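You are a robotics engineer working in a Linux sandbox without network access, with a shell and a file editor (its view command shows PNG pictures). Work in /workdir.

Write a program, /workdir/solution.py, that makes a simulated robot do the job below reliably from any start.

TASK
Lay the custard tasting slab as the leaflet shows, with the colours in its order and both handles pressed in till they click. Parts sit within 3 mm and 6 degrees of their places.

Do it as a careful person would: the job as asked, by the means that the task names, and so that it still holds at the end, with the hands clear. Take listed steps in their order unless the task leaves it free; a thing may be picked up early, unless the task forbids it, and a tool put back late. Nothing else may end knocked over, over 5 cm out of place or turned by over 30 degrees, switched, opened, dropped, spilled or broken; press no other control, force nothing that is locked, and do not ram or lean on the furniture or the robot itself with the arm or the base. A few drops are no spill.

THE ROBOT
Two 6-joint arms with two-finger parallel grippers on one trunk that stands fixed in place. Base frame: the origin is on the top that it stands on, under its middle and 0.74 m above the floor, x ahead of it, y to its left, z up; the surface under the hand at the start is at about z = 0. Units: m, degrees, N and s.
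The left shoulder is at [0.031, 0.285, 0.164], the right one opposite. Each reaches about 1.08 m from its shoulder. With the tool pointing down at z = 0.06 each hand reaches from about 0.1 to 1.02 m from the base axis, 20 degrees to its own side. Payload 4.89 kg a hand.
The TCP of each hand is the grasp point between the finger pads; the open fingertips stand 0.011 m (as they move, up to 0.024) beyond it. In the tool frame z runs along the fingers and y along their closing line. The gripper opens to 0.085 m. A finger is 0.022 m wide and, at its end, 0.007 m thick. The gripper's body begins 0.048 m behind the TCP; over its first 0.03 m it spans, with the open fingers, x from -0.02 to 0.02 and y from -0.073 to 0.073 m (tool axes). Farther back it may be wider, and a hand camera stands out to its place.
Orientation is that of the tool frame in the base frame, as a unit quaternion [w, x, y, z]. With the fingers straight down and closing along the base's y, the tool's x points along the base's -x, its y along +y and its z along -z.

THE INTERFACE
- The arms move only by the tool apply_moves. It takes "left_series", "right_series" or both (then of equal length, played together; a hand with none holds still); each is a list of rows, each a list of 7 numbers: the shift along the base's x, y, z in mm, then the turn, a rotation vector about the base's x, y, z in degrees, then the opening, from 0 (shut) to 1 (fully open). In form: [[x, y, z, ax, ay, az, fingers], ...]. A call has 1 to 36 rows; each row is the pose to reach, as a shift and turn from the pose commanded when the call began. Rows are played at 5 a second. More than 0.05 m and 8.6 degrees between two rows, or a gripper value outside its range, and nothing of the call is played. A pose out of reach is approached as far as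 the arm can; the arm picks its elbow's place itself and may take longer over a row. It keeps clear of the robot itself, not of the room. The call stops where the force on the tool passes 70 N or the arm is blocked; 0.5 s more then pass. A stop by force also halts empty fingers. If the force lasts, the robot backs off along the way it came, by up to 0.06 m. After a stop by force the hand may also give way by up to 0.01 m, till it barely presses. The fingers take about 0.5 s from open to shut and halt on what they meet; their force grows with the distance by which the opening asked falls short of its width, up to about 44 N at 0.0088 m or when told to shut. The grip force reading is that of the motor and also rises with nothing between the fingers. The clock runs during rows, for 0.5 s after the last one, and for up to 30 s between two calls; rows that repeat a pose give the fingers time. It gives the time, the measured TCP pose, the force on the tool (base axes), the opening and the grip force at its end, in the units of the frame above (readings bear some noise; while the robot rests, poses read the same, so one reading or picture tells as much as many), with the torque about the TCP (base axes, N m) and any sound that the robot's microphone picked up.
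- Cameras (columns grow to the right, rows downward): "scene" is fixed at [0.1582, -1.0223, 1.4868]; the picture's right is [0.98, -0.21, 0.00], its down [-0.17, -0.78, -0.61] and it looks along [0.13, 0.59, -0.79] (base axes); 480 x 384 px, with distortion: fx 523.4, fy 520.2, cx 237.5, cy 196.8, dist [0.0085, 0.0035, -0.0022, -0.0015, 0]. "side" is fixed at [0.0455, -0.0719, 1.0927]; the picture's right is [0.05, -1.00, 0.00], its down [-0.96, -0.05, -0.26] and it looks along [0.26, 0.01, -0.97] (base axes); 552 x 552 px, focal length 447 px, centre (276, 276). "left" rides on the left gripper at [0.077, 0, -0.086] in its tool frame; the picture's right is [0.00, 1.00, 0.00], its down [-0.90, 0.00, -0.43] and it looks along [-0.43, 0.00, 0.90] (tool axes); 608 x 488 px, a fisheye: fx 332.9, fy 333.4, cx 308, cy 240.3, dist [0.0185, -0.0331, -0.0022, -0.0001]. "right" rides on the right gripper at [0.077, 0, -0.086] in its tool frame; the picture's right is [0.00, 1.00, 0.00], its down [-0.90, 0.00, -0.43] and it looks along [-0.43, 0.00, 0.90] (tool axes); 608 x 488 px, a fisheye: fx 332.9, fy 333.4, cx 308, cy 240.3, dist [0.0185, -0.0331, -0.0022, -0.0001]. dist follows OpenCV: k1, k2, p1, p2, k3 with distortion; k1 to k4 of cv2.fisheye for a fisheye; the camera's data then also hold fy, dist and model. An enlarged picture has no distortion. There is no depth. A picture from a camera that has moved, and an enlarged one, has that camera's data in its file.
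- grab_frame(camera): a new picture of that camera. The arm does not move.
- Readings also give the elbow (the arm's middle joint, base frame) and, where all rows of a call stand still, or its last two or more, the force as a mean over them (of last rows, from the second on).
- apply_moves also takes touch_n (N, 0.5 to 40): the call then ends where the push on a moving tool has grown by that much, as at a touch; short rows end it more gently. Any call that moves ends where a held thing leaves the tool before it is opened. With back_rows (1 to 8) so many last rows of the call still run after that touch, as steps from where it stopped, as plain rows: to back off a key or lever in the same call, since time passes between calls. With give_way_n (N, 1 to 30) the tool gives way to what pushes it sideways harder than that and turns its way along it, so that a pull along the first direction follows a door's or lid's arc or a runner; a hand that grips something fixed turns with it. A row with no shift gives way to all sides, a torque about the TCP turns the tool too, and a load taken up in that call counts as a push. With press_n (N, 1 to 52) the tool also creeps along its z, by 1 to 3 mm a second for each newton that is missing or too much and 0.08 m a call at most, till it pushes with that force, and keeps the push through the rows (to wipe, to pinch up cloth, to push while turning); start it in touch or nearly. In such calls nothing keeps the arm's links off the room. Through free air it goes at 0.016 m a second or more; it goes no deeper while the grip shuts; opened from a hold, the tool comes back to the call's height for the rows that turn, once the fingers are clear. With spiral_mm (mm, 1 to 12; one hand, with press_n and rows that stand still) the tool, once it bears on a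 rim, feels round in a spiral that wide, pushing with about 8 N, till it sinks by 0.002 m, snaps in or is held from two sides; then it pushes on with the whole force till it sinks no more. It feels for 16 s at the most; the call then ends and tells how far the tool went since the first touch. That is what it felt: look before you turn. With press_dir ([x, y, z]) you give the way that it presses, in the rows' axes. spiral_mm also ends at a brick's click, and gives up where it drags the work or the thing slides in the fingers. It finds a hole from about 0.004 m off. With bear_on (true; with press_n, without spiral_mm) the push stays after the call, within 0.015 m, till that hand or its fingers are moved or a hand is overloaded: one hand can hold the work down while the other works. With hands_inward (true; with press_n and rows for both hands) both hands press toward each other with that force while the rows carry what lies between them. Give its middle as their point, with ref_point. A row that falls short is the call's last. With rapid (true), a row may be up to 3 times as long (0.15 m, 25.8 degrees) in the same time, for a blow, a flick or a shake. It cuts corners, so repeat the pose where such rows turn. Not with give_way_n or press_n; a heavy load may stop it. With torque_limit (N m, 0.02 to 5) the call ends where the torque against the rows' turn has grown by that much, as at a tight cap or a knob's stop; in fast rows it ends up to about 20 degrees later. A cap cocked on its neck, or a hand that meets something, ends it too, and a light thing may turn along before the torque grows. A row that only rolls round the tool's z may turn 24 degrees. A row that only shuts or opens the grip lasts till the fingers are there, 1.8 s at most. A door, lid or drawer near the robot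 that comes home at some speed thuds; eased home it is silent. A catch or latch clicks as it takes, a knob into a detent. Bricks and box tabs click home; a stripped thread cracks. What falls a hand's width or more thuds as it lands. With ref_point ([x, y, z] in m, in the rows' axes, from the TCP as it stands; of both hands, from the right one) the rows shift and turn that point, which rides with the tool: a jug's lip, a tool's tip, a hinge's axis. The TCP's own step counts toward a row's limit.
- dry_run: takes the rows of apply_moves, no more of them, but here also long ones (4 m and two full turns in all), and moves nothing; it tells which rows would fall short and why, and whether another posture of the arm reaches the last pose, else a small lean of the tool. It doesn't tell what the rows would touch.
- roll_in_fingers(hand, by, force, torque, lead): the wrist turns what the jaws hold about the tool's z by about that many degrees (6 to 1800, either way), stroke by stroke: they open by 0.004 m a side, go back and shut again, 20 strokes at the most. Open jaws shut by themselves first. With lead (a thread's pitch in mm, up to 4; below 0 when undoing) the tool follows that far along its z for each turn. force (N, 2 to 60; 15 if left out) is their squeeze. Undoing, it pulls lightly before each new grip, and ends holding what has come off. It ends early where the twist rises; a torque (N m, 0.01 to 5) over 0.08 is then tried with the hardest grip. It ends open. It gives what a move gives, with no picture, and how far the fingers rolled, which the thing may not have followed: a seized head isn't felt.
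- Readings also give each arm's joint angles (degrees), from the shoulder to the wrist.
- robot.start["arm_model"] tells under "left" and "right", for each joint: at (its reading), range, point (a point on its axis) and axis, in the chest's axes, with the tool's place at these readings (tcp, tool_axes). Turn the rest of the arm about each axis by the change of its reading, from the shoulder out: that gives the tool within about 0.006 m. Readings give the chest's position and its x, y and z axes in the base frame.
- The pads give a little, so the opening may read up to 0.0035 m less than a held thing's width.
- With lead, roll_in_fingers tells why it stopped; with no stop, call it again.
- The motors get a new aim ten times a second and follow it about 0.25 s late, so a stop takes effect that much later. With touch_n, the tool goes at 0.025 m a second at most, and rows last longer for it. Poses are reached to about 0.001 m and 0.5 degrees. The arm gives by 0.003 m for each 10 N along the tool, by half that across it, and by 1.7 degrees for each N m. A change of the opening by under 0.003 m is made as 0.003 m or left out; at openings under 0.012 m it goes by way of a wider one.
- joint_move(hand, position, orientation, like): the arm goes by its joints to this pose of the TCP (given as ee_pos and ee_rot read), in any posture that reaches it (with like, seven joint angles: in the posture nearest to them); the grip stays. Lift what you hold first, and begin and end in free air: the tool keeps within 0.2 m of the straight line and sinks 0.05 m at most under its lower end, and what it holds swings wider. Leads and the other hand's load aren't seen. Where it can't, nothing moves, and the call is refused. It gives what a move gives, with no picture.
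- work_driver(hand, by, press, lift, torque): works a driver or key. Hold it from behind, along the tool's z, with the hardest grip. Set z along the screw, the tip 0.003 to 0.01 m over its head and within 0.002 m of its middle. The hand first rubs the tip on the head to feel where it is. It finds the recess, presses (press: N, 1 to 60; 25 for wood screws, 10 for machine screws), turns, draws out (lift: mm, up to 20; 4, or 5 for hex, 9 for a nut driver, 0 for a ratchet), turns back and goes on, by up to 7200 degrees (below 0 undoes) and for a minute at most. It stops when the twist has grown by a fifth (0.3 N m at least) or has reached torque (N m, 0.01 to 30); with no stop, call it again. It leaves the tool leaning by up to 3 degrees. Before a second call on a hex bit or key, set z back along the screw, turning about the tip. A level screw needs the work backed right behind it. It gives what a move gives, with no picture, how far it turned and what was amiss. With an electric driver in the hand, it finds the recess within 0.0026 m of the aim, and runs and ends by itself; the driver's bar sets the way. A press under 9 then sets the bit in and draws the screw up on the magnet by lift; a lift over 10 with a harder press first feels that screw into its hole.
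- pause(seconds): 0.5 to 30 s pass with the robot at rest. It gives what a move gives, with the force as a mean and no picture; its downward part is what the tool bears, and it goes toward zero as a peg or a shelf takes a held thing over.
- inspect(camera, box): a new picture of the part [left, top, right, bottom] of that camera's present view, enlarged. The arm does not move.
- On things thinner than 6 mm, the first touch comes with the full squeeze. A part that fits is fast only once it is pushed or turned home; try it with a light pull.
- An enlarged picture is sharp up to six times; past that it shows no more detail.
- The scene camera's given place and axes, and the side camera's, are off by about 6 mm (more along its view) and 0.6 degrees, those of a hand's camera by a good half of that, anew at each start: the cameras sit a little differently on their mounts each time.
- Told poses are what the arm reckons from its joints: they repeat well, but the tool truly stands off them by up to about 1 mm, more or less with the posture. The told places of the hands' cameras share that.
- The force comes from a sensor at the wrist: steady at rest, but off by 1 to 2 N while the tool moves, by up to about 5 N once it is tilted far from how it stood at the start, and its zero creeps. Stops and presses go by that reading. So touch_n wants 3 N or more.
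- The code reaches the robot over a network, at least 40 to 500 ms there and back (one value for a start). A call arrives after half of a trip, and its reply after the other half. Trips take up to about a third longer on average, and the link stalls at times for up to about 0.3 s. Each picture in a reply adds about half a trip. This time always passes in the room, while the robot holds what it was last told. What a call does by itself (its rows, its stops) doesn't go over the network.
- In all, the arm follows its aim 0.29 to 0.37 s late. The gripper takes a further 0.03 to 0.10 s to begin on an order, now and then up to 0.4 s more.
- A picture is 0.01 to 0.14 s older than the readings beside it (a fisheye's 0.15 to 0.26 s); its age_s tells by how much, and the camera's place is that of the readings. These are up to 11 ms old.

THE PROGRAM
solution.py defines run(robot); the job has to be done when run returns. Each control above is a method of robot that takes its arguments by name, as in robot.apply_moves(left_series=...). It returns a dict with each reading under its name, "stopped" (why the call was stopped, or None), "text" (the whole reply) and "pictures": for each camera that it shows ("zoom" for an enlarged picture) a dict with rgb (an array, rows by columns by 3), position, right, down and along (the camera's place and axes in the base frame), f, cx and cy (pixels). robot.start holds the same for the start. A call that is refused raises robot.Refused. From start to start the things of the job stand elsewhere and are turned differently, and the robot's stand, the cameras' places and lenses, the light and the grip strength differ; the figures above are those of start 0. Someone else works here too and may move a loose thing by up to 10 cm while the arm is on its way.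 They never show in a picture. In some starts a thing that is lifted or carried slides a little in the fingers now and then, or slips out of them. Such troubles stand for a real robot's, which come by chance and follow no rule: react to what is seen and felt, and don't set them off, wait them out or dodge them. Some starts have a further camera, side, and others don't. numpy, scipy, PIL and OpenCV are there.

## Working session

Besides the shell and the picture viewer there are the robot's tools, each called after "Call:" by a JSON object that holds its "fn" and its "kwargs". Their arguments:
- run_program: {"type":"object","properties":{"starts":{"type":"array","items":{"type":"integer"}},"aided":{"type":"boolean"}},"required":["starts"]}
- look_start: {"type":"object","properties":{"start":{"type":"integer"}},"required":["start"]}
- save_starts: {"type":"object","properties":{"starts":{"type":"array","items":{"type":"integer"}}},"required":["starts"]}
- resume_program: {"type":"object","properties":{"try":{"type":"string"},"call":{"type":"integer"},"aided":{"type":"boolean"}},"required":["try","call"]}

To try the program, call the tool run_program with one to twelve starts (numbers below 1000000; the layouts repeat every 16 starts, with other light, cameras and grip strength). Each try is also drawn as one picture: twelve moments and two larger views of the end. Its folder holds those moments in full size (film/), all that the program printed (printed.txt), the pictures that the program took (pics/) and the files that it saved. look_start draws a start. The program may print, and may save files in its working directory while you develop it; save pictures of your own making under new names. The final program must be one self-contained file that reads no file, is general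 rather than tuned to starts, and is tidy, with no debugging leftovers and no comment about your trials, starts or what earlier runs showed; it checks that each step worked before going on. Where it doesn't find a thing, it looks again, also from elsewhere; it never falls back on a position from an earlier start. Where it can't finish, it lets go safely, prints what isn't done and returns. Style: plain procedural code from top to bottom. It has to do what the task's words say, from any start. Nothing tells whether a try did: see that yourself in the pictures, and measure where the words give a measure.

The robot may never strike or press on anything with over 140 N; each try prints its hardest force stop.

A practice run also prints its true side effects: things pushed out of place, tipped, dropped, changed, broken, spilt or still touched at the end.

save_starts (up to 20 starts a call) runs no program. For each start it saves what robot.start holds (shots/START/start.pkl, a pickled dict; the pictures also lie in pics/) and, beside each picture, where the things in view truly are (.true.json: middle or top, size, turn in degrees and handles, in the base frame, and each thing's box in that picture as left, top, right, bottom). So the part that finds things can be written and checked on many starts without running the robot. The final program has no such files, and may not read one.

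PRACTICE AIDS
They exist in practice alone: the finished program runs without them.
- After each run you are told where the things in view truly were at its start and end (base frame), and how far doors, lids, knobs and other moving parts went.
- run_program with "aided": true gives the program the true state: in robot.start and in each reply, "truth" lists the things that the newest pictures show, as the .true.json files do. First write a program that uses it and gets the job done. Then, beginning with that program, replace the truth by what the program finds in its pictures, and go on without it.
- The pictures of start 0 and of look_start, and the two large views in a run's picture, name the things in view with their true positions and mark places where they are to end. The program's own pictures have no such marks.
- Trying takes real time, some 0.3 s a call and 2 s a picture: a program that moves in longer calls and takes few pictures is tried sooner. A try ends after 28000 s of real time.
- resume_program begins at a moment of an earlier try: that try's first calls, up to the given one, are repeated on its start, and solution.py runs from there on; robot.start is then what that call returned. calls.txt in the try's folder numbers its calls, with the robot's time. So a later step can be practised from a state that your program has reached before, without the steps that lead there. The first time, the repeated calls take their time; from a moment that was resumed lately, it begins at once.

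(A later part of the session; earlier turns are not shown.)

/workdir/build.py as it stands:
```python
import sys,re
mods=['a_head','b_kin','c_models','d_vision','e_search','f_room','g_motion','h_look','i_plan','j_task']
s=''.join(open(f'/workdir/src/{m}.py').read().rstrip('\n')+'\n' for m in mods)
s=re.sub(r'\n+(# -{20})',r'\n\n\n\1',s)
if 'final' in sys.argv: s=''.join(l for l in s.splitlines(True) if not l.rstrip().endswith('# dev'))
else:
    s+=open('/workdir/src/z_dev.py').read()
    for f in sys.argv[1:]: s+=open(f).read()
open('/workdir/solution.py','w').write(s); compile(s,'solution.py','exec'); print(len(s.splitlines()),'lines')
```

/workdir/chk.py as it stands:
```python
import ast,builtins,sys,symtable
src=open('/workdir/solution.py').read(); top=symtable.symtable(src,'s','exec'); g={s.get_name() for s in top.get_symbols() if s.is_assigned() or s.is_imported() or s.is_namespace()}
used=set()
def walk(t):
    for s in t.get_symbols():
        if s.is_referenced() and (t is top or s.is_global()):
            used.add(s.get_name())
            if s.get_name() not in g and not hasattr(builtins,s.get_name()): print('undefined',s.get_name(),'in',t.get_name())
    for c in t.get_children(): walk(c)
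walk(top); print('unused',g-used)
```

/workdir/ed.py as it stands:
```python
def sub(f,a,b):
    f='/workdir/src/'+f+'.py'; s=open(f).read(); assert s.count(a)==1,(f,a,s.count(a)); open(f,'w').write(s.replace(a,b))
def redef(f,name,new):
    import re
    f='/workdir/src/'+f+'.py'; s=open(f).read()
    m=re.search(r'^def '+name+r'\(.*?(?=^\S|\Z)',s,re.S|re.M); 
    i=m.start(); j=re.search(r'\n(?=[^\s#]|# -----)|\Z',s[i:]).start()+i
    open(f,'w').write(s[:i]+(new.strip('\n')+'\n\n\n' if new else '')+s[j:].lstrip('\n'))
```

```bash
cd /workdir && cat src/e_search.py
```

```text
# ---------------------------------------------------------------- finding things by their colours
# A tint is the mean and the spread of three mixes of log red, green and blue against the marble: warmth, purple, level.

MIXES = np.float32([[0.5, 0, -0.5], [0.64, -1, 0.36], [0, 1, 0]])
TINTS = {'wood': ((0.54, 0.04, -1.0), (0.13, 0.045, 0.65)), 'table': ((-0.06, -0.37, -0.85), (0.12, 0.07, 0.65)),
         'marble': ((0, 0, -0.1), (0.07, 0.03, 0.45)), 'dark': ((0.21, 0.09, -2.5), (0.1, 0.04, 0.45)),
         'paper': ((0.2, -0.01, -0.6), (0.1, 0.04, 0.5)), 'gold': ((1.2, -0.3, -1.2), (0.35, 0.11, 0.9)),
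         'custard': ((1.28, -0.17, -1.2), (0.28, 0.17, 0.7)), 'yellow': ((0.93, -0.32, -0.5), (0.17, 0.09, 0.65)),
         'brown': ((0.66, 0.21, -2.05), (0.24, 0.065, 0.6)), 'pink': ((0.53, 1.1, -1.7), (0.15, 0.32, 0.7)),
         'green': ((0.55, -0.77, -0.85), (0.15, 0.17, 0.6)), 'blue': ((-0.3, 0, -2.0), (0.35, 0.1, 0.5)),
         'steel': ((0, 0.01, -0.5), (0.19, 0.06, 0.9)), 'glass': ((0.04, -0.07, -0.4), (0.16, 0.08, 0.75))}
LOOK_ALIKE = ({'gold', 'custard'}, {'gold', 'yellow'}, {'marble', 'steel', 'glass'}, {'paper', 'steel', 'glass'},
              {'blue', 'steel'}, {'blue', 'dark'}, {'wood', 'dark'}, {'wood', 'paper'})
EASILY_MISTAKEN = {'spoon': np.outer((-35, 35, -70, 70, 180), Z), 'tag': [90 * Y],
                   'lid': [degrees * axis for degrees in (-90, -45, -15, 15, 45, 90) for axis in (X, Y)]}
UNSEEN = 0.18
ON_TABLE = springs((20, 20, 0.5), (0.1, 0.1, 10))


def colour_map(view, colour):
    """For each pixel, the chance that it shows the colour."""
    if not view.maps:
        features, likely = cv2.split((np.log(view.light + 0.003) - np.float32(state.white[view.hand])) @ MIXES.T), {}
        for name, (means, spreads) in TINTS.items():
            off = sum(((feature - mean) / spread) ** 2 for feature, mean, spread in zip(features, means, spreads))
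            likely[name] = (1 + off / 8) ** -5.5 * ((3 if name in ('wood', 'table') else 1) / float(np.prod(spreads)))
        for name in TINTS:
            rivals = sum(likely[other] for other in TINTS if other == name or not any({name, other} <= a for a in LOOK_ALIKE))
            view.maps[name] = np.uint8(255 * likely[name] / (rivals + 0.02))
    return view.maps[colour] / np.float32(255)


def painted(view, solids):
    """The pixels that convex solids cover."""
    mask = np.zeros(view.light.shape[:2], np.uint8)
    for vertices in solids:
        if ((vertices - view.pose[:3, 3]) @ view.pose[:3, 2] > 0.01).all():
            cv2.fillConvexPoly(mask, cv2.convexHull(np.int32(project(view, vertices).round())), 1)
    return cv2.dilate(mask, np.ones((3, 3))) > 0


def colour_clues(view, thing):
    """The maps of the thing's colours, where the fingers and the known things do not account for them.

    A thing that has fallen may show only dull or glassy sides, so for it any small patch of a foreign colour counts a little.
    """
    arm, known = view.arms[view.hand], {}
    for other in state.things:
        for vertices, colour in other.shape.pieces if other.pose is not None else ():
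            known.setdefault(colour.replace('fixture', 'wood'), []).append(apply(other.pose, vertices))
    covered = painted(view, np.split(box_points(arm.pose, arm.boxes[:8])[0], 8) + known.pop('paper', []))
    foreign = (1 - colour_map(view, 'table')) * ~covered
    for colour, solids in known.items():
        where = painted(view, solids)
        foreign *= 1 - where * colour_map(view, colour)
        covered |= where & (colour not in ('marble', 'wood'))

    def patches(image):
        return np.maximum(image - cv2.blur(image, (int(0.12 / view.pose[2, 3] * view.f),) * 2), 0)

    clues = {}
    for colour in thing.shape.probes:
        dull = colour in ('brown', 'blue', 'steel')
        chance = patches(colour_map(view, colour)) if dull else colour_map(view, colour)
        if thing.last_place is not None and (dull or thing.shape is LID):
            chance = np.maximum(chance, 0.65 * patches(foreign) * ~covered)
        clues[colour] = cv2.GaussianBlur(np.where(covered, np.maximum(chance * foreign, UNSEEN), chance), (0, 0), 1.5)
    return clues


def colour_score(form, views, clues, poses):
    """For each pose, how well the pictures show the shape's colours there."""
    scores = []
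    for colour, (points, normals) in form.probes.items():
        found = weight = 0
        for view, maps in zip(views, clues):
            local = np.float32(inverse(view.pose) @ poses)
            axes, origin = local[:, :3, :3], local[:, :3, 3:]
            seen = axes @ np.float32(points.T) + origin
            pixels = (seen[:, :2] / np.maximum(seen[:, 2:], 0.01) * view.f).transpose(0, 2, 1) + view.centre
            facing = np.maximum(0, -unit((origin * axes).sum(1)) @ np.float32(normals.T))
            values = sample(maps[colour], pixels)
            facing = np.where(np.isnan(values), 0.3 * facing, facing)
            found, weight = found + (facing * np.nan_to_num(values, nan=UNSEEN)).sum(1), weight + facing.sum(1)
        scores.append((found + UNSEEN / 5) / (weight + 0.2))
    return np.sqrt(scores[0] * np.mean(scores, axis=0))


def random_turns(spreads, count):
    return Rotation.from_rotvec(rng.normal(size=(count, 3)) * spreads, degrees=True).as_matrix()


def lowest(form, poses):
    return (poses[:, 2, :3] @ form.corners.T).min(1) + poses[:, 2, 3]


def coloured_spots(views, clues, heights):
    """For each row of heights, the point at one of them that best shows the colour in all the views."""
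    spots = []
    for view, clue, some in zip(views, clues, np.array_split(heights, len(views))):
        chances = np.float64(clue.ravel() * (clue.ravel() > 0.45)) + 1e-9
        rows, columns = np.unravel_index(rng.choice(clue.size, some.shape, p=chances / chances.sum()), clue.shape)
        rays = np.dstack([(np.dstack([columns, rows]) - view.centre) / view.f, np.ones(some.shape)]) @ view.pose[:3, :3].T
        spots.append(view.pose[:3, 3] + rays * ((some - view.pose[2, 3]) / np.minimum(rays[..., 2], -0.1))[..., None])
    spots = np.vstack(spots)
    agreement = sum(np.nan_to_num(sample(clue, project(view, spots)), nan=UNSEEN) for view, clue in zip(views, clues))
    return spots[np.arange(len(spots)), agreement.argmax(1)]


def random_poses(form, views, clues, rest, count):
    """Poses near a way of resting, or turned anyhow, that put some point of the shape where its main colour shows."""
    poses, (colour, (points, _)) = np.tile(np.eye(4), (count, 1, 1)), next(iter(form.probes.items()))
    if rest is None:
        poses[:, :3, :3] = random_turns(999, count)
    else:
        poses[:, :3, :3] = random_turns((0, 0, 999), count) @ random_turns(np.multiply((6, 6, 0), form.loose), count) @ rest[:3, :3]
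    anchors = np.einsum('nij,nj->ni', poses[:, :3, :3], points[rng.integers(len(points), size=count)])
    grounds = rng.choice([0, 0, 9, 9, 9, 14, 22, 22, 30, 40, 50], (count, 12 if form.loose else 1)) * MM * form.loose
    heights = grounds + (anchors[:, 2] - lowest(form, poses))[:, None]
    poses[:, :3, 3] = coloured_spots(views, [maps[colour] for maps in clues], heights) - anchors
    return poses


def oddness(form, poses, rest):
    """A penalty for floating, sunk and tilted poses, and for those off the table."""
    middles = poses[:, :3] @ np.append(form.middle, 1)
    tilted = 0 if rest is None else 0.6 * (1 - poses[:, 2, :3] @ rest[2, :3])
    return 40 * np.maximum(0, np.abs(lowest(form, poses) - 0.028) - 0.03) + tilted + (np.abs(middles[:, :2] - (0.41, 0.04)) > (0.3, 0.66)).any(1)


def best_distinct(form, poses, scores, count, spacing):
    """The indices of the best poses, of which no two put the shape in nearly the same place."""
    order = np.argsort(-scores)
    marks = poses[order, :3] @ np.c_[[form.middle, form.middle + Z * form.radius / 2], [1, 1]].T
    chosen = []
    while len(order) and len(chosen) < count:
        chosen.append(order[0])
        apart = np.abs(marks - marks[0]).max((1, 2)) > spacing
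        order, marks = order[apart], marks[apart]
    return chosen


def likely_poses(form, views, clues, rests, count):
    """For each way of resting, up to so many poses at which the shape's colours show in the pictures."""
    found = []
    for rest in rests:
        poses = random_poses(form, views, clues, rest, 6000)
        scores = colour_score(form, views, clues, poses) - oddness(form, poses, rest)
        poses = poses[best_distinct(form, poses, scores, 8 * count, form.radius / 4)]
        for step in np.geomspace(0.12, 0.012, 18):
            trials = np.repeat(poses, 10, axis=0)
            freedom = (np.arange(len(trials)) % 10 > 0)[:, None] * step
            middles = trials[:, :3] @ np.append(form.middle, 1)
            middles += rng.normal(size=middles.shape) * freedom * (1, 1, form.loose) * form.radius * 0.7
            trials[:, :3, :3] = random_turns(freedom * (form.loose, form.loose, 1) * 60, len(trials)) @ trials[:, :3, :3]
            trials[:, :3, 3] = middles - trials[:, :3, :3] @ form.middle
            scores = (colour_score(form, views, clues, trials) - oddness(form, trials, rest)).reshape(-1, 10)
            poses = trials[np.arange(len(poses)) * 10 + scores.argmax(1)]
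        scores = scores.max(1)
        found += [poses[i] for i in best_distinct(form, poses, scores, count, form.radius / 3) if scores[i] > 0.22]
    return found


def sightings(thing, views, T):
    """In how many of the views most of the thing shows."""
    points = apply(T, thing.shape.corners)
    inside = [(np.abs(project(view, points) - view.light.shape[0] / 2) < view.light.shape[0] / 2).all(1) for view in views]
    return sum(np.mean(some & ~hidden(view, points, thing)) > 0.45 for view, some in zip(views, inside))


def clashes(form, T):
    """Whether a known part already fills much of that place."""
    skins = [apply(other.pose, other.shape.skin) for other in state.things if other.pose is not None and other.shape.loose]
    return bool(skins) and np.mean(cKDTree(np.vstack(skins)).query(apply(T, form.skin))[0] < 3 * MM) > 0.3


def print_upward(views, T):
    """A tag's pose, turned over if its print shows in the lower half."""
    band = block(np.arange(-14, 14, 0.5), [0], np.arange(4, 12, 0.5))
    busy = np.zeros(2)
    for view, half in itertools.product(views, range(2)):
        facing = unit(view.pose[:3, 3] - T[:3, 3]) @ T[:3, 1]
        points = apply(T, (band * (1, 1, 1 - 2 * half) + (0, 1.5 * np.sign(facing), 18)) * MM)
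        level = np.log(sample(view.light, project(view, points).reshape(56, 16, 2), cv2.BORDER_REPLICATE).mean(2) + 0.003)
        busy[half] += facing ** 2 * np.median(np.abs(level[2:] + level[:-2] - 2 * level[1:-1]))
    dev_log('print', busy[1] / busy[0])  # dev
    return T @ shift(z=0.036) @ turn(Y, 180) if busy[1] > 1.15 * busy[0] else T


def buried(thing, T):
    """The share of a thing that would be inside the table or the other things."""
    points = apply(T, thing.shape.skin)
    inside = points[:, 2] < -2 * MM
    for other in state.things:
        if other is not thing and other.pose is not None:
            depths = apply(inverse(other.pose), points) @ other.shape.planes[:, :3].T + other.shape.planes[:, 3]
            inside |= (np.maximum.reduceat(depths, other.shape.firsts, axis=1) < -2 * MM).any(1)
    return inside.mean()


def find(things, views, least_support=0.7):
    """Looks in the views for things of one shape and gives poses to those that it finds."""
    thing, form = things[0], things[0].shape
    fallen = form.loose and thing.last_place is not None
    clues, found = [colour_clues(view, thing) for view in views], []
    guesses = likely_poses(form, views, clues, form.rests + (None, None) * fallen, len(things) + 2 + 2 * fallen)
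    settings = (springs(5, 12), (8, 3)) if form.loose else (ON_TABLE, (24, 8) if form is SLAB else (40, 24, 8))
    fitted = [fit(thing, views, T, *settings) for T in (guesses if form.loose else guesses + [T @ turn(Z, 180) for T in guesses])]
    pivot = pose(next(iter(form.probes.values()))[0].mean(0))
    for rank, (T, support) in enumerate(sorted(fitted, key=lambda result: -result[1])):
        if form.kind in EASILY_MISTAKEN and (rank < 2 * fallen or 0.5 < support < 0.8):
            others = [T @ pivot @ turn(rotation) @ inverse(pivot) for rotation in EASILY_MISTAKEN[form.kind]]
            T, support = best_fit(thing, views, [T, *others], springs(3, 12), (6, 3))
        colour = colour_score(form, views, clues, T[None])[0]
        dev_found(form, T, support, colour, buried(thing, T))  # dev
        if support > (least_support if form.loose else 0.55) and colour > 0.28 and sightings(thing, views, T) >= min(2, len(views)):
            found.append((support * (1 + colour) * (1 - form.loose * buried(thing, T)), T))
    for _, T in sorted(found, key=lambda entry: -entry[0]):
        missing = [thing for thing in things if thing.pose is None]
        if missing and not (form.loose and clashes(form, T)):
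            missing[0].pose = print_upward(views, T) if form.kind == 'tag' else T


def take_white(hand, views, slab):
    """Takes the marble, or while the slab is not found the palest pixels, as that camera's white."""
    if slab.pose is None:
        light = views[0].light[::4, ::4].reshape(-1, 3)
        light = light[np.argsort(np.log(light + 0.003) @ (0, -1, 2))][int(0.93 * len(light)):int(0.98 * len(light))]
    else:
        points, normals = SLAB.probes['marble']
        points = apply(slab.pose, points[normals[:, 2] > 0.9])
        light = np.vstack([sample(view.light, project(view, points)[None])[0] for view in views])
        light = light[light.max(1) <= max(0.93, np.nanpercentile(light.max(1), 15))]
    state.white[hand] = np.log(np.median(light, axis=0) + 0.003)
    for view in views:
        view.maps.clear()


def table_edge(views, starts, outward):
    """How far outward the table's green is seen to go, from these starting points."""
    grid = starts[:, None] + np.arange(0, 0.4, 0.005)[:, None] * outward
    chances = np.array([sample(colour_map(view, 'table'), project(view, grid)) for view in views])
    green = cv2.blur(np.nan_to_num(chances).max(0), (5, 1)) > 0.5
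    return np.percentile([line[np.flatnonzero(row).max(initial=0)] @ outward for line, row in zip(grid, green)], 70)


def find_leaflet(leaflet, view):
    """The paper takes the colour of the light, so it is found by its edges alone."""
    guesses = [shift(x, y) @ turn(Z, -90) for x in np.arange(0.44, 0.65, 0.04) for y in np.arange(-0.2, 0.25, 0.04)]
    found = []
    for guess in guesses:
        if sightings(leaflet, [view], guess):
            T, support = fit(leaflet, [view], guess, springs((20, 20, 3), (0.5, 0.5, 3)), (30, 8))
            shown = (np.abs(project(view, apply(T, LEAFLET.skin)) - view.light.shape[0] / 2) < view.light.shape[0] / 2).all(1)
            found.append((support * shown.mean(), T))
    merit, T = max(found, key=lambda entry: entry[0], default=(0, None))
    leaflet.pose = T if merit > 0.7 else None


def read_order(view, leaflet):
    """The flavours from left to right, as the leaflet's two pictures of the tags show them; None if they are unclear."""
    patch = block(np.arange(-4, 5), np.arange(-3, 4), [0])
    shown = np.zeros((4, 3))
    for place, height in itertools.product(range(4), (42.7, 143.1)):
        points = apply(SHEET, patch + (-37.5 + 20.5 * place, height - 4.3 * place, 0)) * MM
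        light = sample(view.light, project(view, apply(leaflet.pose, points))[None], cv2.BORDER_REPLICATE)[0]
        shown[place] += MIXES @ np.log(np.median(light, axis=0) + 0.003)
    tints = np.array([TINTS[flavour][0] for flavour in FLAVOURS])
    likeness = (shown - shown.mean(0)) / shown.std(0) @ ((tints - tints.mean(0)) / tints.std(0)).T / 12
    order = linear_sum_assignment(-likeness)[1]
    dev_log('leaflet', likeness[range(4), order].sum(), order, leaflet.pose[:3, 3])  # dev
    return [FLAVOURS[i] for i in order] if likeness[range(4), order].sum() > 0.8 else None
```

```bash
cd /workdir && cat > p18.py <<'E'
from ed import *
sub('h_look','''        if slab.pose is None:
            continue
        views = [view]''','''        if slab.pose is None:
            slab.pose = before
            continue
        views = [view]''')
E
python p18.py && python chk.py && python build.py
```

```text
unused {'run'}
1906 lines
```

Call:
{"fn": "run_program", "kwargs": {"starts": [111,112,113,114,115,116,117,118,119,120,121,122]}}

```text
start 111: the program ran to its end; ended at 1141 s after 624 calls; force stops 0; side effects: none; picture: runs/019_start111/film.png
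truly, at the start (base frame, m): marble slab middle [0.334, 0.074, 0.011], turned -92.0 degrees; yellow custard pot middle [0.253, 0.384, 0.027], turned -90.0 degrees; yellow flavour tag middle [0.293, -0.17, 0.027], turned -90.0 degrees; brown custard pot middle [0.34, 0.384, 0.027], turned -90.0 degrees; brown flavour tag middle [0.233, -0.17, 0.027], turned -90.0 degrees; pink custard pot middle [0.253, 0.472, 0.027], turned -90.0 degrees; pink flavour tag middle [0.293, -0.235, 0.027], turned -90.0 degrees; green custard pot middle [0.325, 0.476, 0.027], turned 171.0 degrees; green flavour tag middle [0.233, -0.235, 0.027], turned -90.0 degrees; glass lid middle [0.416, 0.472, 0.024], turned -90.0 degrees; glass lid middle [0.523, 0.482, 0.024], turned -152.0 degrees; glass lid middle [0.416, 0.384, 0.024], turned -90.0 degrees; glass lid middle [0.49, 0.309, 0.024], turned -4.0 degrees; tasting spoon middle [0.453, -0.18, 0.024], turned -90.0 degrees; tasting spoon middle [0.453, -0.233, 0.024], turned -90.0 degrees; tasting spoon middle [0.453, -0.286, 0.024], turned -90.0 degrees
truly, at the end (base frame, m): marble slab middle [0.334, 0.074, 0.011], turned -92.0 degrees; yellow custard pot middle [0.333, 0.179, 0.032], turned -34.0 degrees; yellow flavour tag middle [0.273, 0.181, 0.031], turned -92.0 degrees; brown custard pot middle [0.331, 0.109, 0.032], turned 159.0 degrees; brown flavour tag middle [0.271, 0.111, 0.031], turned -92.0 degrees; pink custard pot middle [0.329, 0.038, 0.032], turned -56.0 degrees; pink flavour tag middle [0.269, 0.041, 0.031], turned -92.0 degrees; green custard pot middle [0.326, -0.031, 0.032], turned 41.0 degrees; green flavour tag middle [0.267, -0.029, 0.031], turned -92.0 degrees; glass lid middle [0.329, 0.038, 0.059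], turned 119.0 degrees; glass lid middle [0.327, -0.031, 0.059], turned 95.0 degrees; glass lid middle [0.331, 0.108, 0.059], turned 167.0 degrees; glass lid middle [0.333, 0.179, 0.059], turned -102.0 degrees; tasting spoon middle [0.396, 0.186, 0.061], turned -92.0 degrees; tasting spoon middle [0.394, 0.13, 0.061], turned -91.0 degrees; tasting spoon middle [0.39, 0.014, 0.061], turned -90.0 degrees
The slab is laid.

start 112: the program ran to its end; ended at 1367 s after 691 calls; force stops 0; side effects: none; picture: runs/019_start112/film.png
truly, at the start (base frame, m): marble slab middle [0.334, 0.055, 0.011], turned -91.0 degrees; yellow custard pot middle [0.253, 0.384, 0.027], turned -90.0 degrees; yellow flavour tag middle [0.289, -0.184, 0.027], turned -92.0 degrees; brown custard pot middle [0.38, 0.389, 0.027], turned -30.0 degrees; brown flavour tag middle [0.229, -0.181, 0.027], turned -92.0 degrees; pink custard pot middle [0.253, 0.472, 0.027], turned -90.0 degrees; pink flavour tag middle [0.286, -0.249, 0.027], turned -92.0 degrees; green custard pot middle [0.34, 0.472, 0.027], turned -90.0 degrees; green flavour tag middle [0.226, -0.246, 0.027], turned -92.0 degrees; glass lid middle [0.416, 0.472, 0.024], turned -90.0 degrees; glass lid middle [0.52, 0.464, 0.024], turned 21.0 degrees; glass lid middle [0.381, 0.296, 0.024], turned 97.0 degrees; glass lid middle [0.526, 0.368, 0.024], turned -172.0 degrees; tasting spoon middle [0.447, -0.201, 0.024], turned -92.0 degrees; tasting spoon middle [0.445, -0.254, 0.024], turned -92.0 degrees; tasting spoon middle [0.443, -0.307, 0.024], turned -92.0 degrees
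truly, at the end (base frame, m): marble slab middle [0.334, 0.055, 0.011], turned -91.0 degrees; yellow custard pot middle [0.332, 0.159, 0.032], turned -22.0 degrees; yellow flavour tag middle [0.272, 0.162, 0.031], turned -91.0 degrees; brown custard pot middle [0.331, 0.09, 0.032], turned -98.0 degrees; brown flavour tag middle [0.271, 0.092, 0.031], turned -91.0 degrees; pink custard pot middle [0.328, 0.02, 0.032], turned -54.0 degrees; pink flavour tag middle [0.269, 0.021, 0.031], turned -91.0 degrees; green custard pot middle [0.327, -0.049, 0.032], turned -176.0 degrees; green flavour tag middle [0.268, -0.049, 0.031], turned -91.0 degrees; glass lid middle [0.329, 0.02, 0.059], turned -171.0 degrees; glass lid middle [0.328, -0.05, 0.059], turned -55.0 degrees; glass lid middle [0.333, 0.16, 0.059], turned 42.0 degrees; glass lid middle [0.331, 0.09, 0.059], turned 140.0 degrees; tasting spoon middle [0.394, 0.169, 0.061], turned -91.0 degrees; tasting spoon middle [0.393, 0.111, 0.061], turned -92.0 degrees; tasting spoon middle [0.39, -0.004, 0.061], turned -91.0 degrees
handle at 162 mm: the handle slipped out
yellow tag at -105 mm: the yellow tag is not where it was
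spoon at -58 mm: the spoon has shifted in the hand
spoon at 58 mm: the spoon has shifted in the hand
spoon at 115 mm: the spoon does not sit right
The slab is laid.

start 113: the program ran to its end; ended at 1080 s after 600 calls; force stops 0; side effects: none; picture: runs/019_start113/film.png
truly, at the start (base frame, m): marble slab middle [0.361, 0.062, 0.011], turned -89.0 degrees; yellow custard pot middle [0.253, 0.384, 0.027], turned -90.0 degrees; yellow flavour tag middle [0.293, -0.17, 0.027], turned -90.0 degrees; brown custard pot middle [0.34, 0.384, 0.027], turned -90.0 degrees; brown flavour tag middle [0.233, -0.17, 0.027], turned -90.0 degrees; pink custard pot middle [0.253, 0.472, 0.027], turned -90.0 degrees; pink flavour tag middle [0.293, -0.235, 0.027], turned -90.0 degrees; green custard pot middle [0.34, 0.472, 0.027], turned -90.0 degrees; green flavour tag middle [0.233, -0.235, 0.027], turned -90.0 degrees; glass lid middle [0.416, 0.472, 0.024], turned -90.0 degrees; glass lid middle [0.496, 0.472, 0.024], turned -90.0 degrees; glass lid middle [0.416, 0.384, 0.024], turned -90.0 degrees; glass lid middle [0.534, 0.338, 0.023], turned -101.0 degrees; tasting spoon middle [0.452, -0.18, 0.024], turned -90.0 degrees; tasting spoon middle [0.452, -0.233, 0.024], turned -90.0 degrees; tasting spoon middle [0.452, -0.286, 0.024], turned -90.0 degrees
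truly, at the end (base frame, m): marble slab middle [0.361, 0.062, 0.011], turned -89.0 degrees; yellow custard pot middle [0.355, 0.166, 0.032], turned -162.0 degrees; yellow flavour tag middle [0.295, 0.165, 0.031], turned -88.0 degrees; brown custard pot middle [0.356, 0.096, 0.032], turned 149.0 degrees; brown flavour tag middle [0.297, 0.095, 0.031], turned -89.0 degrees; pink custard pot middle [0.358, 0.026, 0.032], turned 155.0 degrees; pink flavour tag middle [0.299, 0.025, 0.031], turned -89.0 degrees; green custard pot middle [0.359, -0.043, 0.032], turned 147.0 degrees; green flavour tag middle [0.299, -0.044, 0.031], turned -89.0 degrees; glass lid middle [0.358, 0.027, 0.059], turned 132.0 degrees; glass lid middle [0.359, -0.044, 0.059], turned 159.0 degrees; glass lid middle [0.355, 0.166, 0.059], turned 164.0 degrees; glass lid middle [0.356, 0.096, 0.059], turned -64.0 degrees; tasting spoon middle [0.416, 0.178, 0.061], turned -90.0 degrees; tasting spoon middle [0.418, 0.121, 0.061], turned -90.0 degrees; tasting spoon middle [0.42, 0.006, 0.061], turned -89.0 degrees
The slab is laid.

start 114: the program ran to its end; ended at 930 s after 409 calls; force stops 0; side effects: none; picture: runs/019_start114/film.png
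truly, at the start (base frame, m): marble slab middle [0.37, 0.055, 0.011], turned -90.0 degrees; yellow custard pot middle [0.253, 0.384, 0.027], turned -90.0 degrees; yellow flavour tag middle [0.293, -0.17, 0.027], turned -90.0 degrees; brown custard pot middle [0.362, 0.375, 0.027], turned -40.0 degrees; brown flavour tag middle [0.233, -0.17, 0.027], turned -90.0 degrees; pink custard pot middle [0.253, 0.472, 0.027], turned -90.0 degrees; pink flavour tag middle [0.293, -0.235, 0.027], turned -90.0 degrees; green custard pot middle [0.34, 0.472, 0.027], turned -90.0 degrees; green flavour tag middle [0.233, -0.235, 0.027], turned -90.0 degrees; glass lid middle [0.416, 0.472, 0.024], turned -90.0 degrees; glass lid middle [0.518, 0.5, 0.024], turned -22.0 degrees; glass lid middle [0.451, 0.303, 0.024], turned 16.0 degrees; glass lid middle [0.496, 0.384, 0.024], turned -90.0 degrees; tasting spoon middle [0.452, -0.18, 0.024], turned -90.0 degrees; tasting spoon middle [0.452, -0.233, 0.024], turned -90.0 degrees; tasting spoon middle [0.452, -0.286, 0.024], turned -90.0 degrees
truly, at the end (base frame, m): marble slab middle [0.37, 0.055, 0.011], turned -89.0 degrees; yellow custard pot middle [0.364, 0.159, 0.032], turned -123.0 degrees; yellow flavour tag middle [0.293, -0.17, 0.027], turned -90.0 degrees; brown custard pot middle [0.365, 0.09, 0.032], turned -102.0 degrees; brown flavour tag middle [0.233, -0.17, 0.027], turned -90.0 degrees; pink custard pot middle [0.285, 0.467, 0.035], turned -120.0 degrees; pink flavour tag middle [0.293, -0.235, 0.027], turned -90.0 degrees; green custard pot middle [0.341, 0.474, 0.027], turned -91.0 degrees; green flavour tag middle [0.233, -0.235, 0.027], turned -90.0 degrees; glass lid middle [0.416, 0.473, 0.024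], turned -90.0 degrees; glass lid middle [0.519, 0.501, 0.024], turned -22.0 degrees; glass lid middle [0.451, 0.304, 0.024], turned 16.0 degrees; glass lid middle [0.496, 0.385, 0.024], turned -90.0 degrees; tasting spoon middle [0.452, -0.18, 0.024], turned -90.0 degrees; tasting spoon middle [0.452, -0.233, 0.024], turned -90.0 degrees; tasting spoon middle [0.452, -0.286, 0.024], turned -90.0 degrees
pink pot at 35 mm: the pink pot slipped out
pink pot at 35 mm: no grip on the pink pot is free
pink pot at 35 mm: the left hand touched something on its way
pink pot at 35 mm: the left hand touched something on its way
pink pot at 35 mm: the left hand touched something on its way
pink pot at 35 mm: the left hand touched something on its way
pink pot at 35 mm: the left hand touched something on its way
pink pot at 35 mm: the left hand touched something on its way
pink pot at 35 mm: the left hand touched something on its way
pink pot at 35 mm: the left hand touched something on its way
pink pot at 35 mm: the left hand touched something on its way
pink pot at 35 mm: the left hand touched something on its way
Stopping: the left hand touched something on its way
Not done: pink pot at 35 mm, green pot at 105 mm, lid at -105 mm, lid at -35 mm, lid at 35 mm, lid at 105 mm, yellow tag at -105 mm, brown tag at -35 mm, pink tag at 35 mm, green tag at 105 mm, shaker at 0 mm, spoon at -115 mm, spoon at -58 mm, spoon at 58 mm, spoon at 115 mm

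start 115: the program ran to its end; ended at 1512 s after 743 calls; force stops 0; side effects: none; picture: runs/019_start115/film.png
truly, at the start (base frame, m): marble slab middle [0.403, 0.058, 0.011], turned -90.0 degrees; yellow custard pot middle [0.253, 0.384, 0.027], turned -90.0 degrees; yellow flavour tag middle [0.293, -0.17, 0.027], turned -90.0 degrees; brown custard pot middle [0.392, 0.384, 0.027], turned 33.0 degrees; brown flavour tag middle [0.233, -0.17, 0.027], turned -90.0 degrees; pink custard pot middle [0.253, 0.472, 0.027], turned -90.0 degrees; pink flavour tag middle [0.293, -0.235, 0.027], turned -90.0 degrees; green custard pot middle [0.34, 0.472, 0.027], turned -90.0 degrees; green flavour tag middle [0.233, -0.235, 0.027], turned -90.0 degrees; glass lid middle [0.416, 0.472, 0.024], turned -90.0 degrees; glass lid middle [0.507, 0.505, 0.024], turned 162.0 degrees; glass lid middle [0.382, 0.298, 0.024], turned 1.0 degrees; glass lid middle [0.496, 0.384, 0.024], turned -90.0 degrees; tasting spoon middle [0.452, -0.18, 0.024], turned -90.0 degrees; tasting spoon middle [0.452, -0.233, 0.024], turned -90.0 degrees; tasting spoon middle [0.452, -0.286, 0.024], turned -90.0 degrees
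truly, at the end (base frame, m): marble slab middle [0.403, 0.058, 0.011], turned -90.0 degrees; yellow custard pot middle [0.399, 0.164, 0.032], turned -169.0 degrees; yellow flavour tag middle [0.338, 0.163, 0.031], turned -90.0 degrees; brown custard pot middle [0.399, 0.093, 0.032], turned -69.0 degrees; brown flavour tag middle [0.339, 0.093, 0.031], turned -90.0 degrees; pink custard pot middle [0.398, 0.023, 0.032], turned 150.0 degrees; pink flavour tag middle [0.339, 0.024, 0.031], turned -90.0 degrees; green custard pot middle [0.398, -0.046, 0.032], turned 129.0 degrees; green flavour tag middle [0.339, -0.047, 0.031], turned -90.0 degrees; glass lid middle [0.399, 0.022, 0.059], turned 146.0 degrees; glass lid middle [0.398, -0.047, 0.059], turned 35.0 degrees; glass lid middle [0.398, 0.163, 0.059], turned -85.0 degrees; glass lid middle [0.399, 0.092, 0.059], turned 127.0 degrees; tasting spoon middle [0.46, 0.173, 0.061], turned -90.0 degrees; tasting spoon middle [0.46, 0.117, 0.061], turned -89.0 degrees; tasting spoon middle [0.461, 0.001, 0.061], turned -90.0 degrees
handle at -162 mm: the handle slipped out
shaker at 0 mm: the shaker slipped out
spoon at -115 mm: the slab is not where it was
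spoon at -115 mm: the slab is not where it was
spoon at -58 mm: the spoon has shifted in the hand
The slab is laid.

start 116: the program ran to its end; ended at 1218 s after 668 calls; force stops 0; side effects: none; picture: runs/019_start116/film.png
truly, at the start (base frame, m): marble slab middle [0.325, 0.076, 0.011], turned -95.0 degrees; yellow custard pot middle [0.22, 0.369, 0.027], turned 2.0 degrees; yellow flavour tag middle [0.239, -0.199, 0.027], turned -88.0 degrees; brown custard pot middle [0.29, 0.384, 0.027], turned -90.0 degrees; brown flavour tag middle [0.179, -0.201, 0.027], turned -88.0 degrees; pink custard pot middle [0.203, 0.472, 0.027], turned -90.0 degrees; pink flavour tag middle [0.241, -0.264, 0.027], turned -89.0 degrees; green custard pot middle [0.29, 0.472, 0.027], turned -90.0 degrees; green flavour tag middle [0.182, -0.266, 0.027], turned -88.0 degrees; glass lid middle [0.366, 0.472, 0.024], turned -90.0 degrees; glass lid middle [0.465, 0.482, 0.024], turned 75.0 degrees; glass lid middle [0.366, 0.384, 0.024], turned -90.0 degrees; glass lid middle [0.488, 0.391, 0.022], turned -44.0 degrees; tasting spoon middle [0.399, -0.203, 0.024], turned -88.0 degrees; tasting spoon middle [0.401, -0.256, 0.024], turned -88.0 degrees; tasting spoon middle [0.403, -0.309, 0.024], turned -88.0 degrees
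truly, at the end (base frame, m): marble slab middle [0.325, 0.076, 0.011], turned -95.0 degrees; yellow custard pot middle [0.331, 0.181, 0.032], turned -92.0 degrees; yellow flavour tag middle [0.27, 0.186, 0.031], turned -95.0 degrees; brown custard pot middle [0.325, 0.111, 0.032], turned 4.0 degrees; brown flavour tag middle [0.265, 0.116, 0.031], turned -95.0 degrees; pink custard pot middle [0.318, 0.041, 0.032], turned -43.0 degrees; pink flavour tag middle [0.259, 0.046, 0.031], turned -95.0 degrees; green custard pot middle [0.312, -0.029, 0.032], turned -51.0 degrees; green flavour tag middle [0.253, -0.024, 0.031], turned -95.0 degrees; glass lid middle [0.325, 0.11, 0.059], turned -165.0 degrees; glass lid middle [0.313, -0.029, 0.059], turned 11.0 degrees; glass lid middle [0.33, 0.181, 0.059], turned -152.0 degrees; glass lid middle [0.319, 0.04, 0.059], turned -76.0 degrees; tasting spoon middle [0.392, 0.186, 0.061], turned -96.0 degrees; tasting spoon middle [0.388, 0.129, 0.061], turned -95.0 degrees; tasting spoon middle [0.378, 0.012, 0.061], turned -96.0 degrees
The slab is laid.

start 117: the program ran to its end; ended at 1223 s after 674 calls; force stops 0; side effects: none; picture: runs/019_start117/film.png
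truly, at the start (base frame, m): marble slab middle [0.387, 0.058, 0.011], turned -89.0 degrees; yellow custard pot middle [0.253, 0.384, 0.027], turned -90.0 degrees; yellow flavour tag middle [0.279, -0.174, 0.027], turned -91.0 degrees; brown custard pot middle [0.34, 0.384, 0.027], turned -90.0 degrees; brown flavour tag middle [0.219, -0.173, 0.027], turned -91.0 degrees; pink custard pot middle [0.253, 0.472, 0.027], turned -90.0 degrees; pink flavour tag middle [0.277, -0.239, 0.027], turned -91.0 degrees; green custard pot middle [0.34, 0.472, 0.027], turned -90.0 degrees; green flavour tag middle [0.217, -0.238, 0.027], turned -91.0 degrees; glass lid middle [0.416, 0.472, 0.024], turned -90.0 degrees; glass lid middle [0.496, 0.472, 0.024], turned -90.0 degrees; glass lid middle [0.452, 0.293, 0.024], turned -172.0 degrees; glass lid middle [0.496, 0.384, 0.024], turned -90.0 degrees; tasting spoon middle [0.438, -0.188, 0.024], turned -91.0 degrees; tasting spoon middle [0.437, -0.241, 0.024], turned -91.0 degrees; tasting spoon middle [0.436, -0.294, 0.024], turned -91.0 degrees
truly, at the end (base frame, m): marble slab middle [0.387, 0.058, 0.011], turned -89.0 degrees; yellow custard pot middle [0.381, 0.163, 0.032], turned -22.0 degrees; yellow flavour tag middle [0.321, 0.162, 0.031], turned -89.0 degrees; brown custard pot middle [0.383, 0.093, 0.032], turned -167.0 degrees; brown flavour tag middle [0.322, 0.092, 0.031], turned -88.0 degrees; pink custard pot middle [0.384, 0.023, 0.032], turned -50.0 degrees; pink flavour tag middle [0.324, 0.022, 0.031], turned -89.0 degrees; green custard pot middle [0.385, -0.047, 0.032], turned -178.0 degrees; green flavour tag middle [0.325, -0.049, 0.031], turned -88.0 degrees; glass lid middle [0.385, 0.022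, 0.059], turned -161.0 degrees; glass lid middle [0.385, -0.047, 0.059], turned -162.0 degrees; glass lid middle [0.381, 0.163, 0.059], turned 134.0 degrees; glass lid middle [0.383, 0.093, 0.059], turned -164.0 degrees; tasting spoon middle [0.442, 0.174, 0.061], turned -88.0 degrees; tasting spoon middle [0.445, 0.117, 0.061], turned -89.0 degrees; tasting spoon middle [0.446, 0.001, 0.061], turned -88.0 degrees
yellow tag at -105 mm: the yellow tag is not where it was
spoon at -58 mm: the spoon has shifted in the hand
spoon at 115 mm: the spoon does not sit right
The slab is laid.

start 118: the program ran to its end; ended at 1367 s after 748 calls; force stops 0; side effects: none; picture: runs/019_start118/film.png
truly, at the start (base frame, m): marble slab middle [0.403, 0.012, 0.011], turned -86.0 degrees; yellow custard pot middle [0.253, 0.334, 0.027], turned -90.0 degrees; yellow flavour tag middle [0.26, -0.283, 0.027], turned -77.0 degrees; brown custard pot middle [0.34, 0.334, 0.027], turned -90.0 degrees; brown flavour tag middle [0.202, -0.297, 0.027], turned -77.0 degrees; pink custard pot middle [0.253, 0.422, 0.027], turned -90.0 degrees; pink flavour tag middle [0.275, -0.347, 0.027], turned -77.0 degrees; green custard pot middle [0.34, 0.422, 0.027], turned -90.0 degrees; green flavour tag middle [0.216, -0.36, 0.027], turned -77.0 degrees; glass lid middle [0.416, 0.422, 0.024], turned -90.0 degrees; glass lid middle [0.541, 0.449, 0.021], turned -131.0 degrees; glass lid middle [0.416, 0.334, 0.024], turned -90.0 degrees; glass lid middle [0.519, 0.316, 0.024], turned -9.0 degrees; tasting spoon middle [0.418, -0.257, 0.024], turned -77.0 degrees; tasting spoon middle [0.43, -0.308, 0.024], turned -77.0 degrees; tasting spoon middle [0.442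, -0.36, 0.024], turned -77.0 degrees
truly, at the end (base frame, m): marble slab middle [0.403, 0.012, 0.011], turned -86.0 degrees; yellow custard pot middle [0.393, 0.116, 0.032], turned -117.0 degrees; yellow flavour tag middle [0.332, 0.113, 0.031], turned -87.0 degrees; brown custard pot middle [0.397, 0.047, 0.032], turned -146.0 degrees; brown flavour tag middle [0.336, 0.043, 0.031], turned -87.0 degrees; pink custard pot middle [0.401, -0.023, 0.032], turned -146.0 degrees; pink flavour tag middle [0.341, -0.027, 0.031], turned -87.0 degrees; green custard pot middle [0.405, -0.093, 0.032], turned -152.0 degrees; green flavour tag middle [0.346, -0.096, 0.031], turned -87.0 degrees; glass lid middle [0.401, -0.024, 0.059], turned -144.0 degrees; glass lid middle [0.405, -0.094, 0.059], turned 90.0 degrees; glass lid middle [0.392, 0.116, 0.059], turned -131.0 degrees; glass lid middle [0.397, 0.046, 0.059], turned -43.0 degrees; tasting spoon middle [0.453, 0.131, 0.061], turned -88.0 degrees; tasting spoon middle [0.457, 0.073, 0.061], turned -87.0 degrees; tasting spoon middle [0.464, -0.042, 0.061], turned -85.0 degrees
green tag at 105 mm: the green tag is not where it was
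green tag at 105 mm: the green tag does not sit right
shaker at 0 mm: the shaker is not where it was
spoon at -115 mm: the spoon has shifted in the hand
spoon at -115 mm: the slab is not where it was
spoon at 115 mm: the spoon has shifted in the hand
The slab is laid.

start 119: the program ran to its end; ended at 1209 s after 632 calls; force stops 0; side effects: none; picture: runs/019_start119/film.png
truly, at the start (base frame, m): marble slab middle [0.391, 0.068, 0.011], turned -93.0 degrees; yellow custard pot middle [0.253, 0.384, 0.027], turned -90.0 degrees; yellow flavour tag middle [0.293, -0.17, 0.027], turned -90.0 degrees; brown custard pot middle [0.34, 0.384, 0.027], turned -90.0 degrees; brown flavour tag middle [0.233, -0.17, 0.027], turned -90.0 degrees; pink custard pot middle [0.253, 0.472, 0.027], turned -90.0 degrees; pink flavour tag middle [0.293, -0.235, 0.027], turned -90.0 degrees; green custard pot middle [0.34, 0.472, 0.027], turned -90.0 degrees; green flavour tag middle [0.233, -0.235, 0.027], turned -90.0 degrees; glass lid middle [0.399, 0.303, 0.024], turned -69.0 degrees; glass lid middle [0.527, 0.525, 0.022], turned -141.0 degrees; glass lid middle [0.416, 0.384, 0.024], turned -90.0 degrees; glass lid middle [0.495, 0.307, 0.024], turned -91.0 degrees; tasting spoon middle [0.453, -0.18, 0.024], turned -90.0 degrees; tasting spoon middle [0.453, -0.233, 0.024], turned -90.0 degrees; tasting spoon middle [0.453, -0.286, 0.024], turned -90.0 degrees
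truly, at the end (base frame, m): marble slab middle [0.391, 0.068, 0.011], turned -93.0 degrees; yellow custard pot middle [0.392, 0.174, 0.032], turned -160.0 degrees; yellow flavour tag middle [0.331, 0.176, 0.031], turned -93.0 degrees; brown custard pot middle [0.388, 0.104, 0.032], turned -179.0 degrees; brown flavour tag middle [0.328, 0.107, 0.031], turned -92.0 degrees; pink custard pot middle [0.385, 0.034, 0.032], turned -172.0 degrees; pink flavour tag middle [0.325, 0.036, 0.031], turned -92.0 degrees; green custard pot middle [0.382, -0.036, 0.032], turned 159.0 degrees; green flavour tag middle [0.322, -0.034, 0.031], turned -92.0 degrees; glass lid middle [0.392, 0.173, 0.059], turned -139.0 degrees; glass lid middle [0.383, -0.036, 0.059], turned -174.0 degrees; glass lid middle [0.386, 0.033, 0.059], turned -166.0 degrees; glass lid middle [0.388, 0.103, 0.059], turned -159.0 degrees; tasting spoon middle [0.453, 0.18, 0.061], turned -91.0 degrees; tasting spoon middle [0.45, 0.124, 0.061], turned -94.0 degrees; tasting spoon middle [0.446, 0.008, 0.061], turned -92.0 degrees
spoon at 115 mm: the spoon has shifted in the hand
The slab is laid.

start 120: the program ran to its end; ended at 1342 s after 620 calls; force stops 0; side effects: none; picture: runs/019_start120/film.png
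truly, at the start (base frame, m): marble slab middle [0.408, -0.038, 0.011], turned -83.0 degrees; yellow custard pot middle [0.253, 0.284, 0.027], turned -90.0 degrees; yellow flavour tag middle [0.293, -0.27, 0.027], turned -90.0 degrees; brown custard pot middle [0.34, 0.284, 0.027], turned -90.0 degrees; brown flavour tag middle [0.233, -0.27, 0.027], turned -90.0 degrees; pink custard pot middle [0.253, 0.372, 0.027], turned -90.0 degrees; pink flavour tag middle [0.293, -0.335, 0.027], turned -90.0 degrees; green custard pot middle [0.34, 0.372, 0.027], turned -90.0 degrees; green flavour tag middle [0.233, -0.335, 0.027], turned -90.0 degrees; glass lid middle [0.416, 0.372, 0.024], turned -90.0 degrees; glass lid middle [0.542, 0.372, 0.021], turned -93.0 degrees; glass lid middle [0.419, 0.299, 0.024], turned 8.0 degrees; glass lid middle [0.527, 0.257, 0.024], turned 10.0 degrees; tasting spoon middle [0.453, -0.28, 0.024], turned -90.0 degrees; tasting spoon middle [0.453, -0.333, 0.024], turned -90.0 degrees; tasting spoon middle [0.453, -0.386, 0.024], turned -90.0 degrees
truly, at the end (base frame, m): marble slab middle [0.408, -0.038, 0.011], turned -83.0 degrees; yellow custard pot middle [0.391, 0.066, 0.032], turned 165.0 degrees; yellow flavour tag middle [0.332, 0.058, 0.031], turned -82.0 degrees; brown custard pot middle [0.4, -0.004, 0.032], turned -100.0 degrees; brown flavour tag middle [0.34, -0.011, 0.031], turned -82.0 degrees; pink custard pot middle [0.409, -0.073, 0.032], turned 163.0 degrees; pink flavour tag middle [0.349, -0.081, 0.031], turned -82.0 degrees; green custard pot middle [0.418, -0.143, 0.032], turned 122.0 degrees; green flavour tag middle [0.358, -0.15, 0.031], turned -83.0 degrees; glass lid middle [0.409, -0.073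, 0.059], turned -94.0 degrees; glass lid middle [0.418, -0.142, 0.059], turned -94.0 degrees; glass lid middle [0.392, 0.065, 0.059], turned 14.0 degrees; glass lid middle [0.4, -0.005, 0.059], turned 26.0 degrees; tasting spoon middle [0.451, 0.084, 0.061], turned -86.0 degrees; tasting spoon middle [0.458, 0.027, 0.061], turned -82.0 degrees; tasting spoon middle [0.474, -0.088, 0.061], turned -83.0 degrees
The slab is laid.

start 121: the program ran to its end; ended at 1362 s after 656 calls; force stops 0; side effects: none; picture: runs/019_start121/film.png
truly, at the start (base frame, m): marble slab middle [0.388, 0.062, 0.011], turned -96.0 degrees; yellow custard pot middle [0.272, 0.401, 0.027], turned -90.0 degrees; yellow flavour tag middle [0.279, -0.218, 0.027], turned -83.0 degrees; brown custard pot middle [0.366, 0.311, 0.027], turned 2.0 degrees; brown flavour tag middle [0.219, -0.226, 0.027], turned -83.0 degrees; pink custard pot middle [0.272, 0.489, 0.027], turned -90.0 degrees; pink flavour tag middle [0.287, -0.283, 0.027], turned -83.0 degrees; green custard pot middle [0.34, 0.451, 0.027], turned -2.0 degrees; green flavour tag middle [0.228, -0.291, 0.027], turned -83.0 degrees; glass lid middle [0.435, 0.488, 0.024], turned -90.0 degrees; glass lid middle [0.537, 0.503, 0.024], turned -104.0 degrees; glass lid middle [0.435, 0.4, 0.024], turned -90.0 degrees; glass lid middle [0.515, 0.399, 0.024], turned -90.0 degrees; tasting spoon middle [0.438, -0.208, 0.024], turned -83.0 degrees; tasting spoon middle [0.445, -0.26, 0.024], turned -83.0 degrees; tasting spoon middle [0.452, -0.313, 0.024], turned -83.0 degrees
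truly, at the end (base frame, m): marble slab middle [0.388, 0.062, 0.011], turned -96.0 degrees; yellow custard pot middle [0.397, 0.167, 0.032], turned -26.0 degrees; yellow flavour tag middle [0.336, 0.173, 0.031], turned -96.0 degrees; brown custard pot middle [0.389, 0.097, 0.032], turned -66.0 degrees; brown flavour tag middle [0.329, 0.104, 0.031], turned -96.0 degrees; pink custard pot middle [0.38, 0.027, 0.032], turned 111.0 degrees; pink flavour tag middle [0.321, 0.035, 0.031], turned 83.0 degrees; green custard pot middle [0.373, -0.042, 0.032], turned -100.0 degrees; green flavour tag middle [0.313, -0.035, 0.031], turned -97.0 degrees; glass lid middle [0.381, 0.027, 0.059], turned -149.0 degrees; glass lid middle [0.373, -0.042, 0.059], turned -152.0 degrees; glass lid middle [0.398, 0.166, 0.059], turned -118.0 degrees; glass lid middle [0.39, 0.097, 0.059], turned -127.0 degrees; tasting spoon middle [0.459, 0.17, 0.061], turned -94.0 degrees; tasting spoon middle [0.452, 0.113, 0.061], turned -97.0 degrees; tasting spoon middle [0.439, -0.002, 0.061], turned -96.0 degrees
green tag at 105 mm: the green tag is not where it was
spoon at 115 mm: the spoon has shifted in the hand
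The slab is laid.

start 122: the program ran to its end; ended at 1246 s after 645 calls; force stops 0; side effects: none; picture: runs/019_start122/film.png
truly, at the start (base frame, m): marble slab middle [0.363, -0.027, 0.011], turned -94.0 degrees; yellow custard pot middle [0.253, 0.284, 0.027], turned -90.0 degrees; yellow flavour tag middle [0.287, -0.286, 0.027], turned -91.0 degrees; brown custard pot middle [0.34, 0.284, 0.027], turned -90.0 degrees; brown flavour tag middle [0.227, -0.285, 0.027], turned -91.0 degrees; pink custard pot middle [0.253, 0.372, 0.027], turned -90.0 degrees; pink flavour tag middle [0.286, -0.351, 0.027], turned -91.0 degrees; green custard pot middle [0.34, 0.372, 0.027], turned -90.0 degrees; green flavour tag middle [0.226, -0.35, 0.027], turned -91.0 degrees; glass lid middle [0.476, 0.205, 0.024], turned -166.0 degrees; glass lid middle [0.522, 0.387, 0.024], turned 56.0 degrees; glass lid middle [0.454, 0.298, 0.024], turned 23.0 degrees; glass lid middle [0.432, 0.428, 0.021], turned -175.0 degrees; tasting spoon middle [0.446, -0.298, 0.024], turned -91.0 degrees; tasting spoon middle [0.445, -0.351, 0.024], turned -91.0 degrees; tasting spoon middle [0.445, -0.404, 0.024], turned -91.0 degrees
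truly, at the end (base frame, m): marble slab middle [0.363, -0.027, 0.011], turned -94.0 degrees; yellow custard pot middle [0.367, 0.078, 0.032], turned 169.0 degrees; yellow flavour tag middle [0.307, 0.082, 0.031], turned -94.0 degrees; brown custard pot middle [0.361, 0.008, 0.032], turned -80.0 degrees; brown flavour tag middle [0.302, 0.012, 0.031], turned -94.0 degrees; pink custard pot middle [0.357, -0.062, 0.032], turned 141.0 degrees; pink flavour tag middle [0.296, -0.057, 0.031], turned -94.0 degrees; green custard pot middle [0.351, -0.132, 0.032], turned 118.0 degrees; green flavour tag middle [0.291, -0.127, 0.031], turned -94.0 degrees; glass lid middle [0.368, 0.078, 0.059], turned -120.0 degrees; glass lid middle [0.357, -0.062, 0.059], turned 70.0 degrees; glass lid middle [0.362, 0.008, 0.059], turned 55.0 degrees; glass lid middle [0.352, -0.132, 0.059], turned 122.0 degrees; tasting spoon middle [0.429, 0.083, 0.061], turned -96.0 degrees; tasting spoon middle [0.425, 0.026, 0.061], turned -95.0 degrees; tasting spoon middle [0.416, -0.089, 0.061], turned -94.0 degrees
spoon at -115 mm: the spoon has shifted in the hand
spoon at -58 mm: the spoon has shifted in the hand
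The slab is laid.
```

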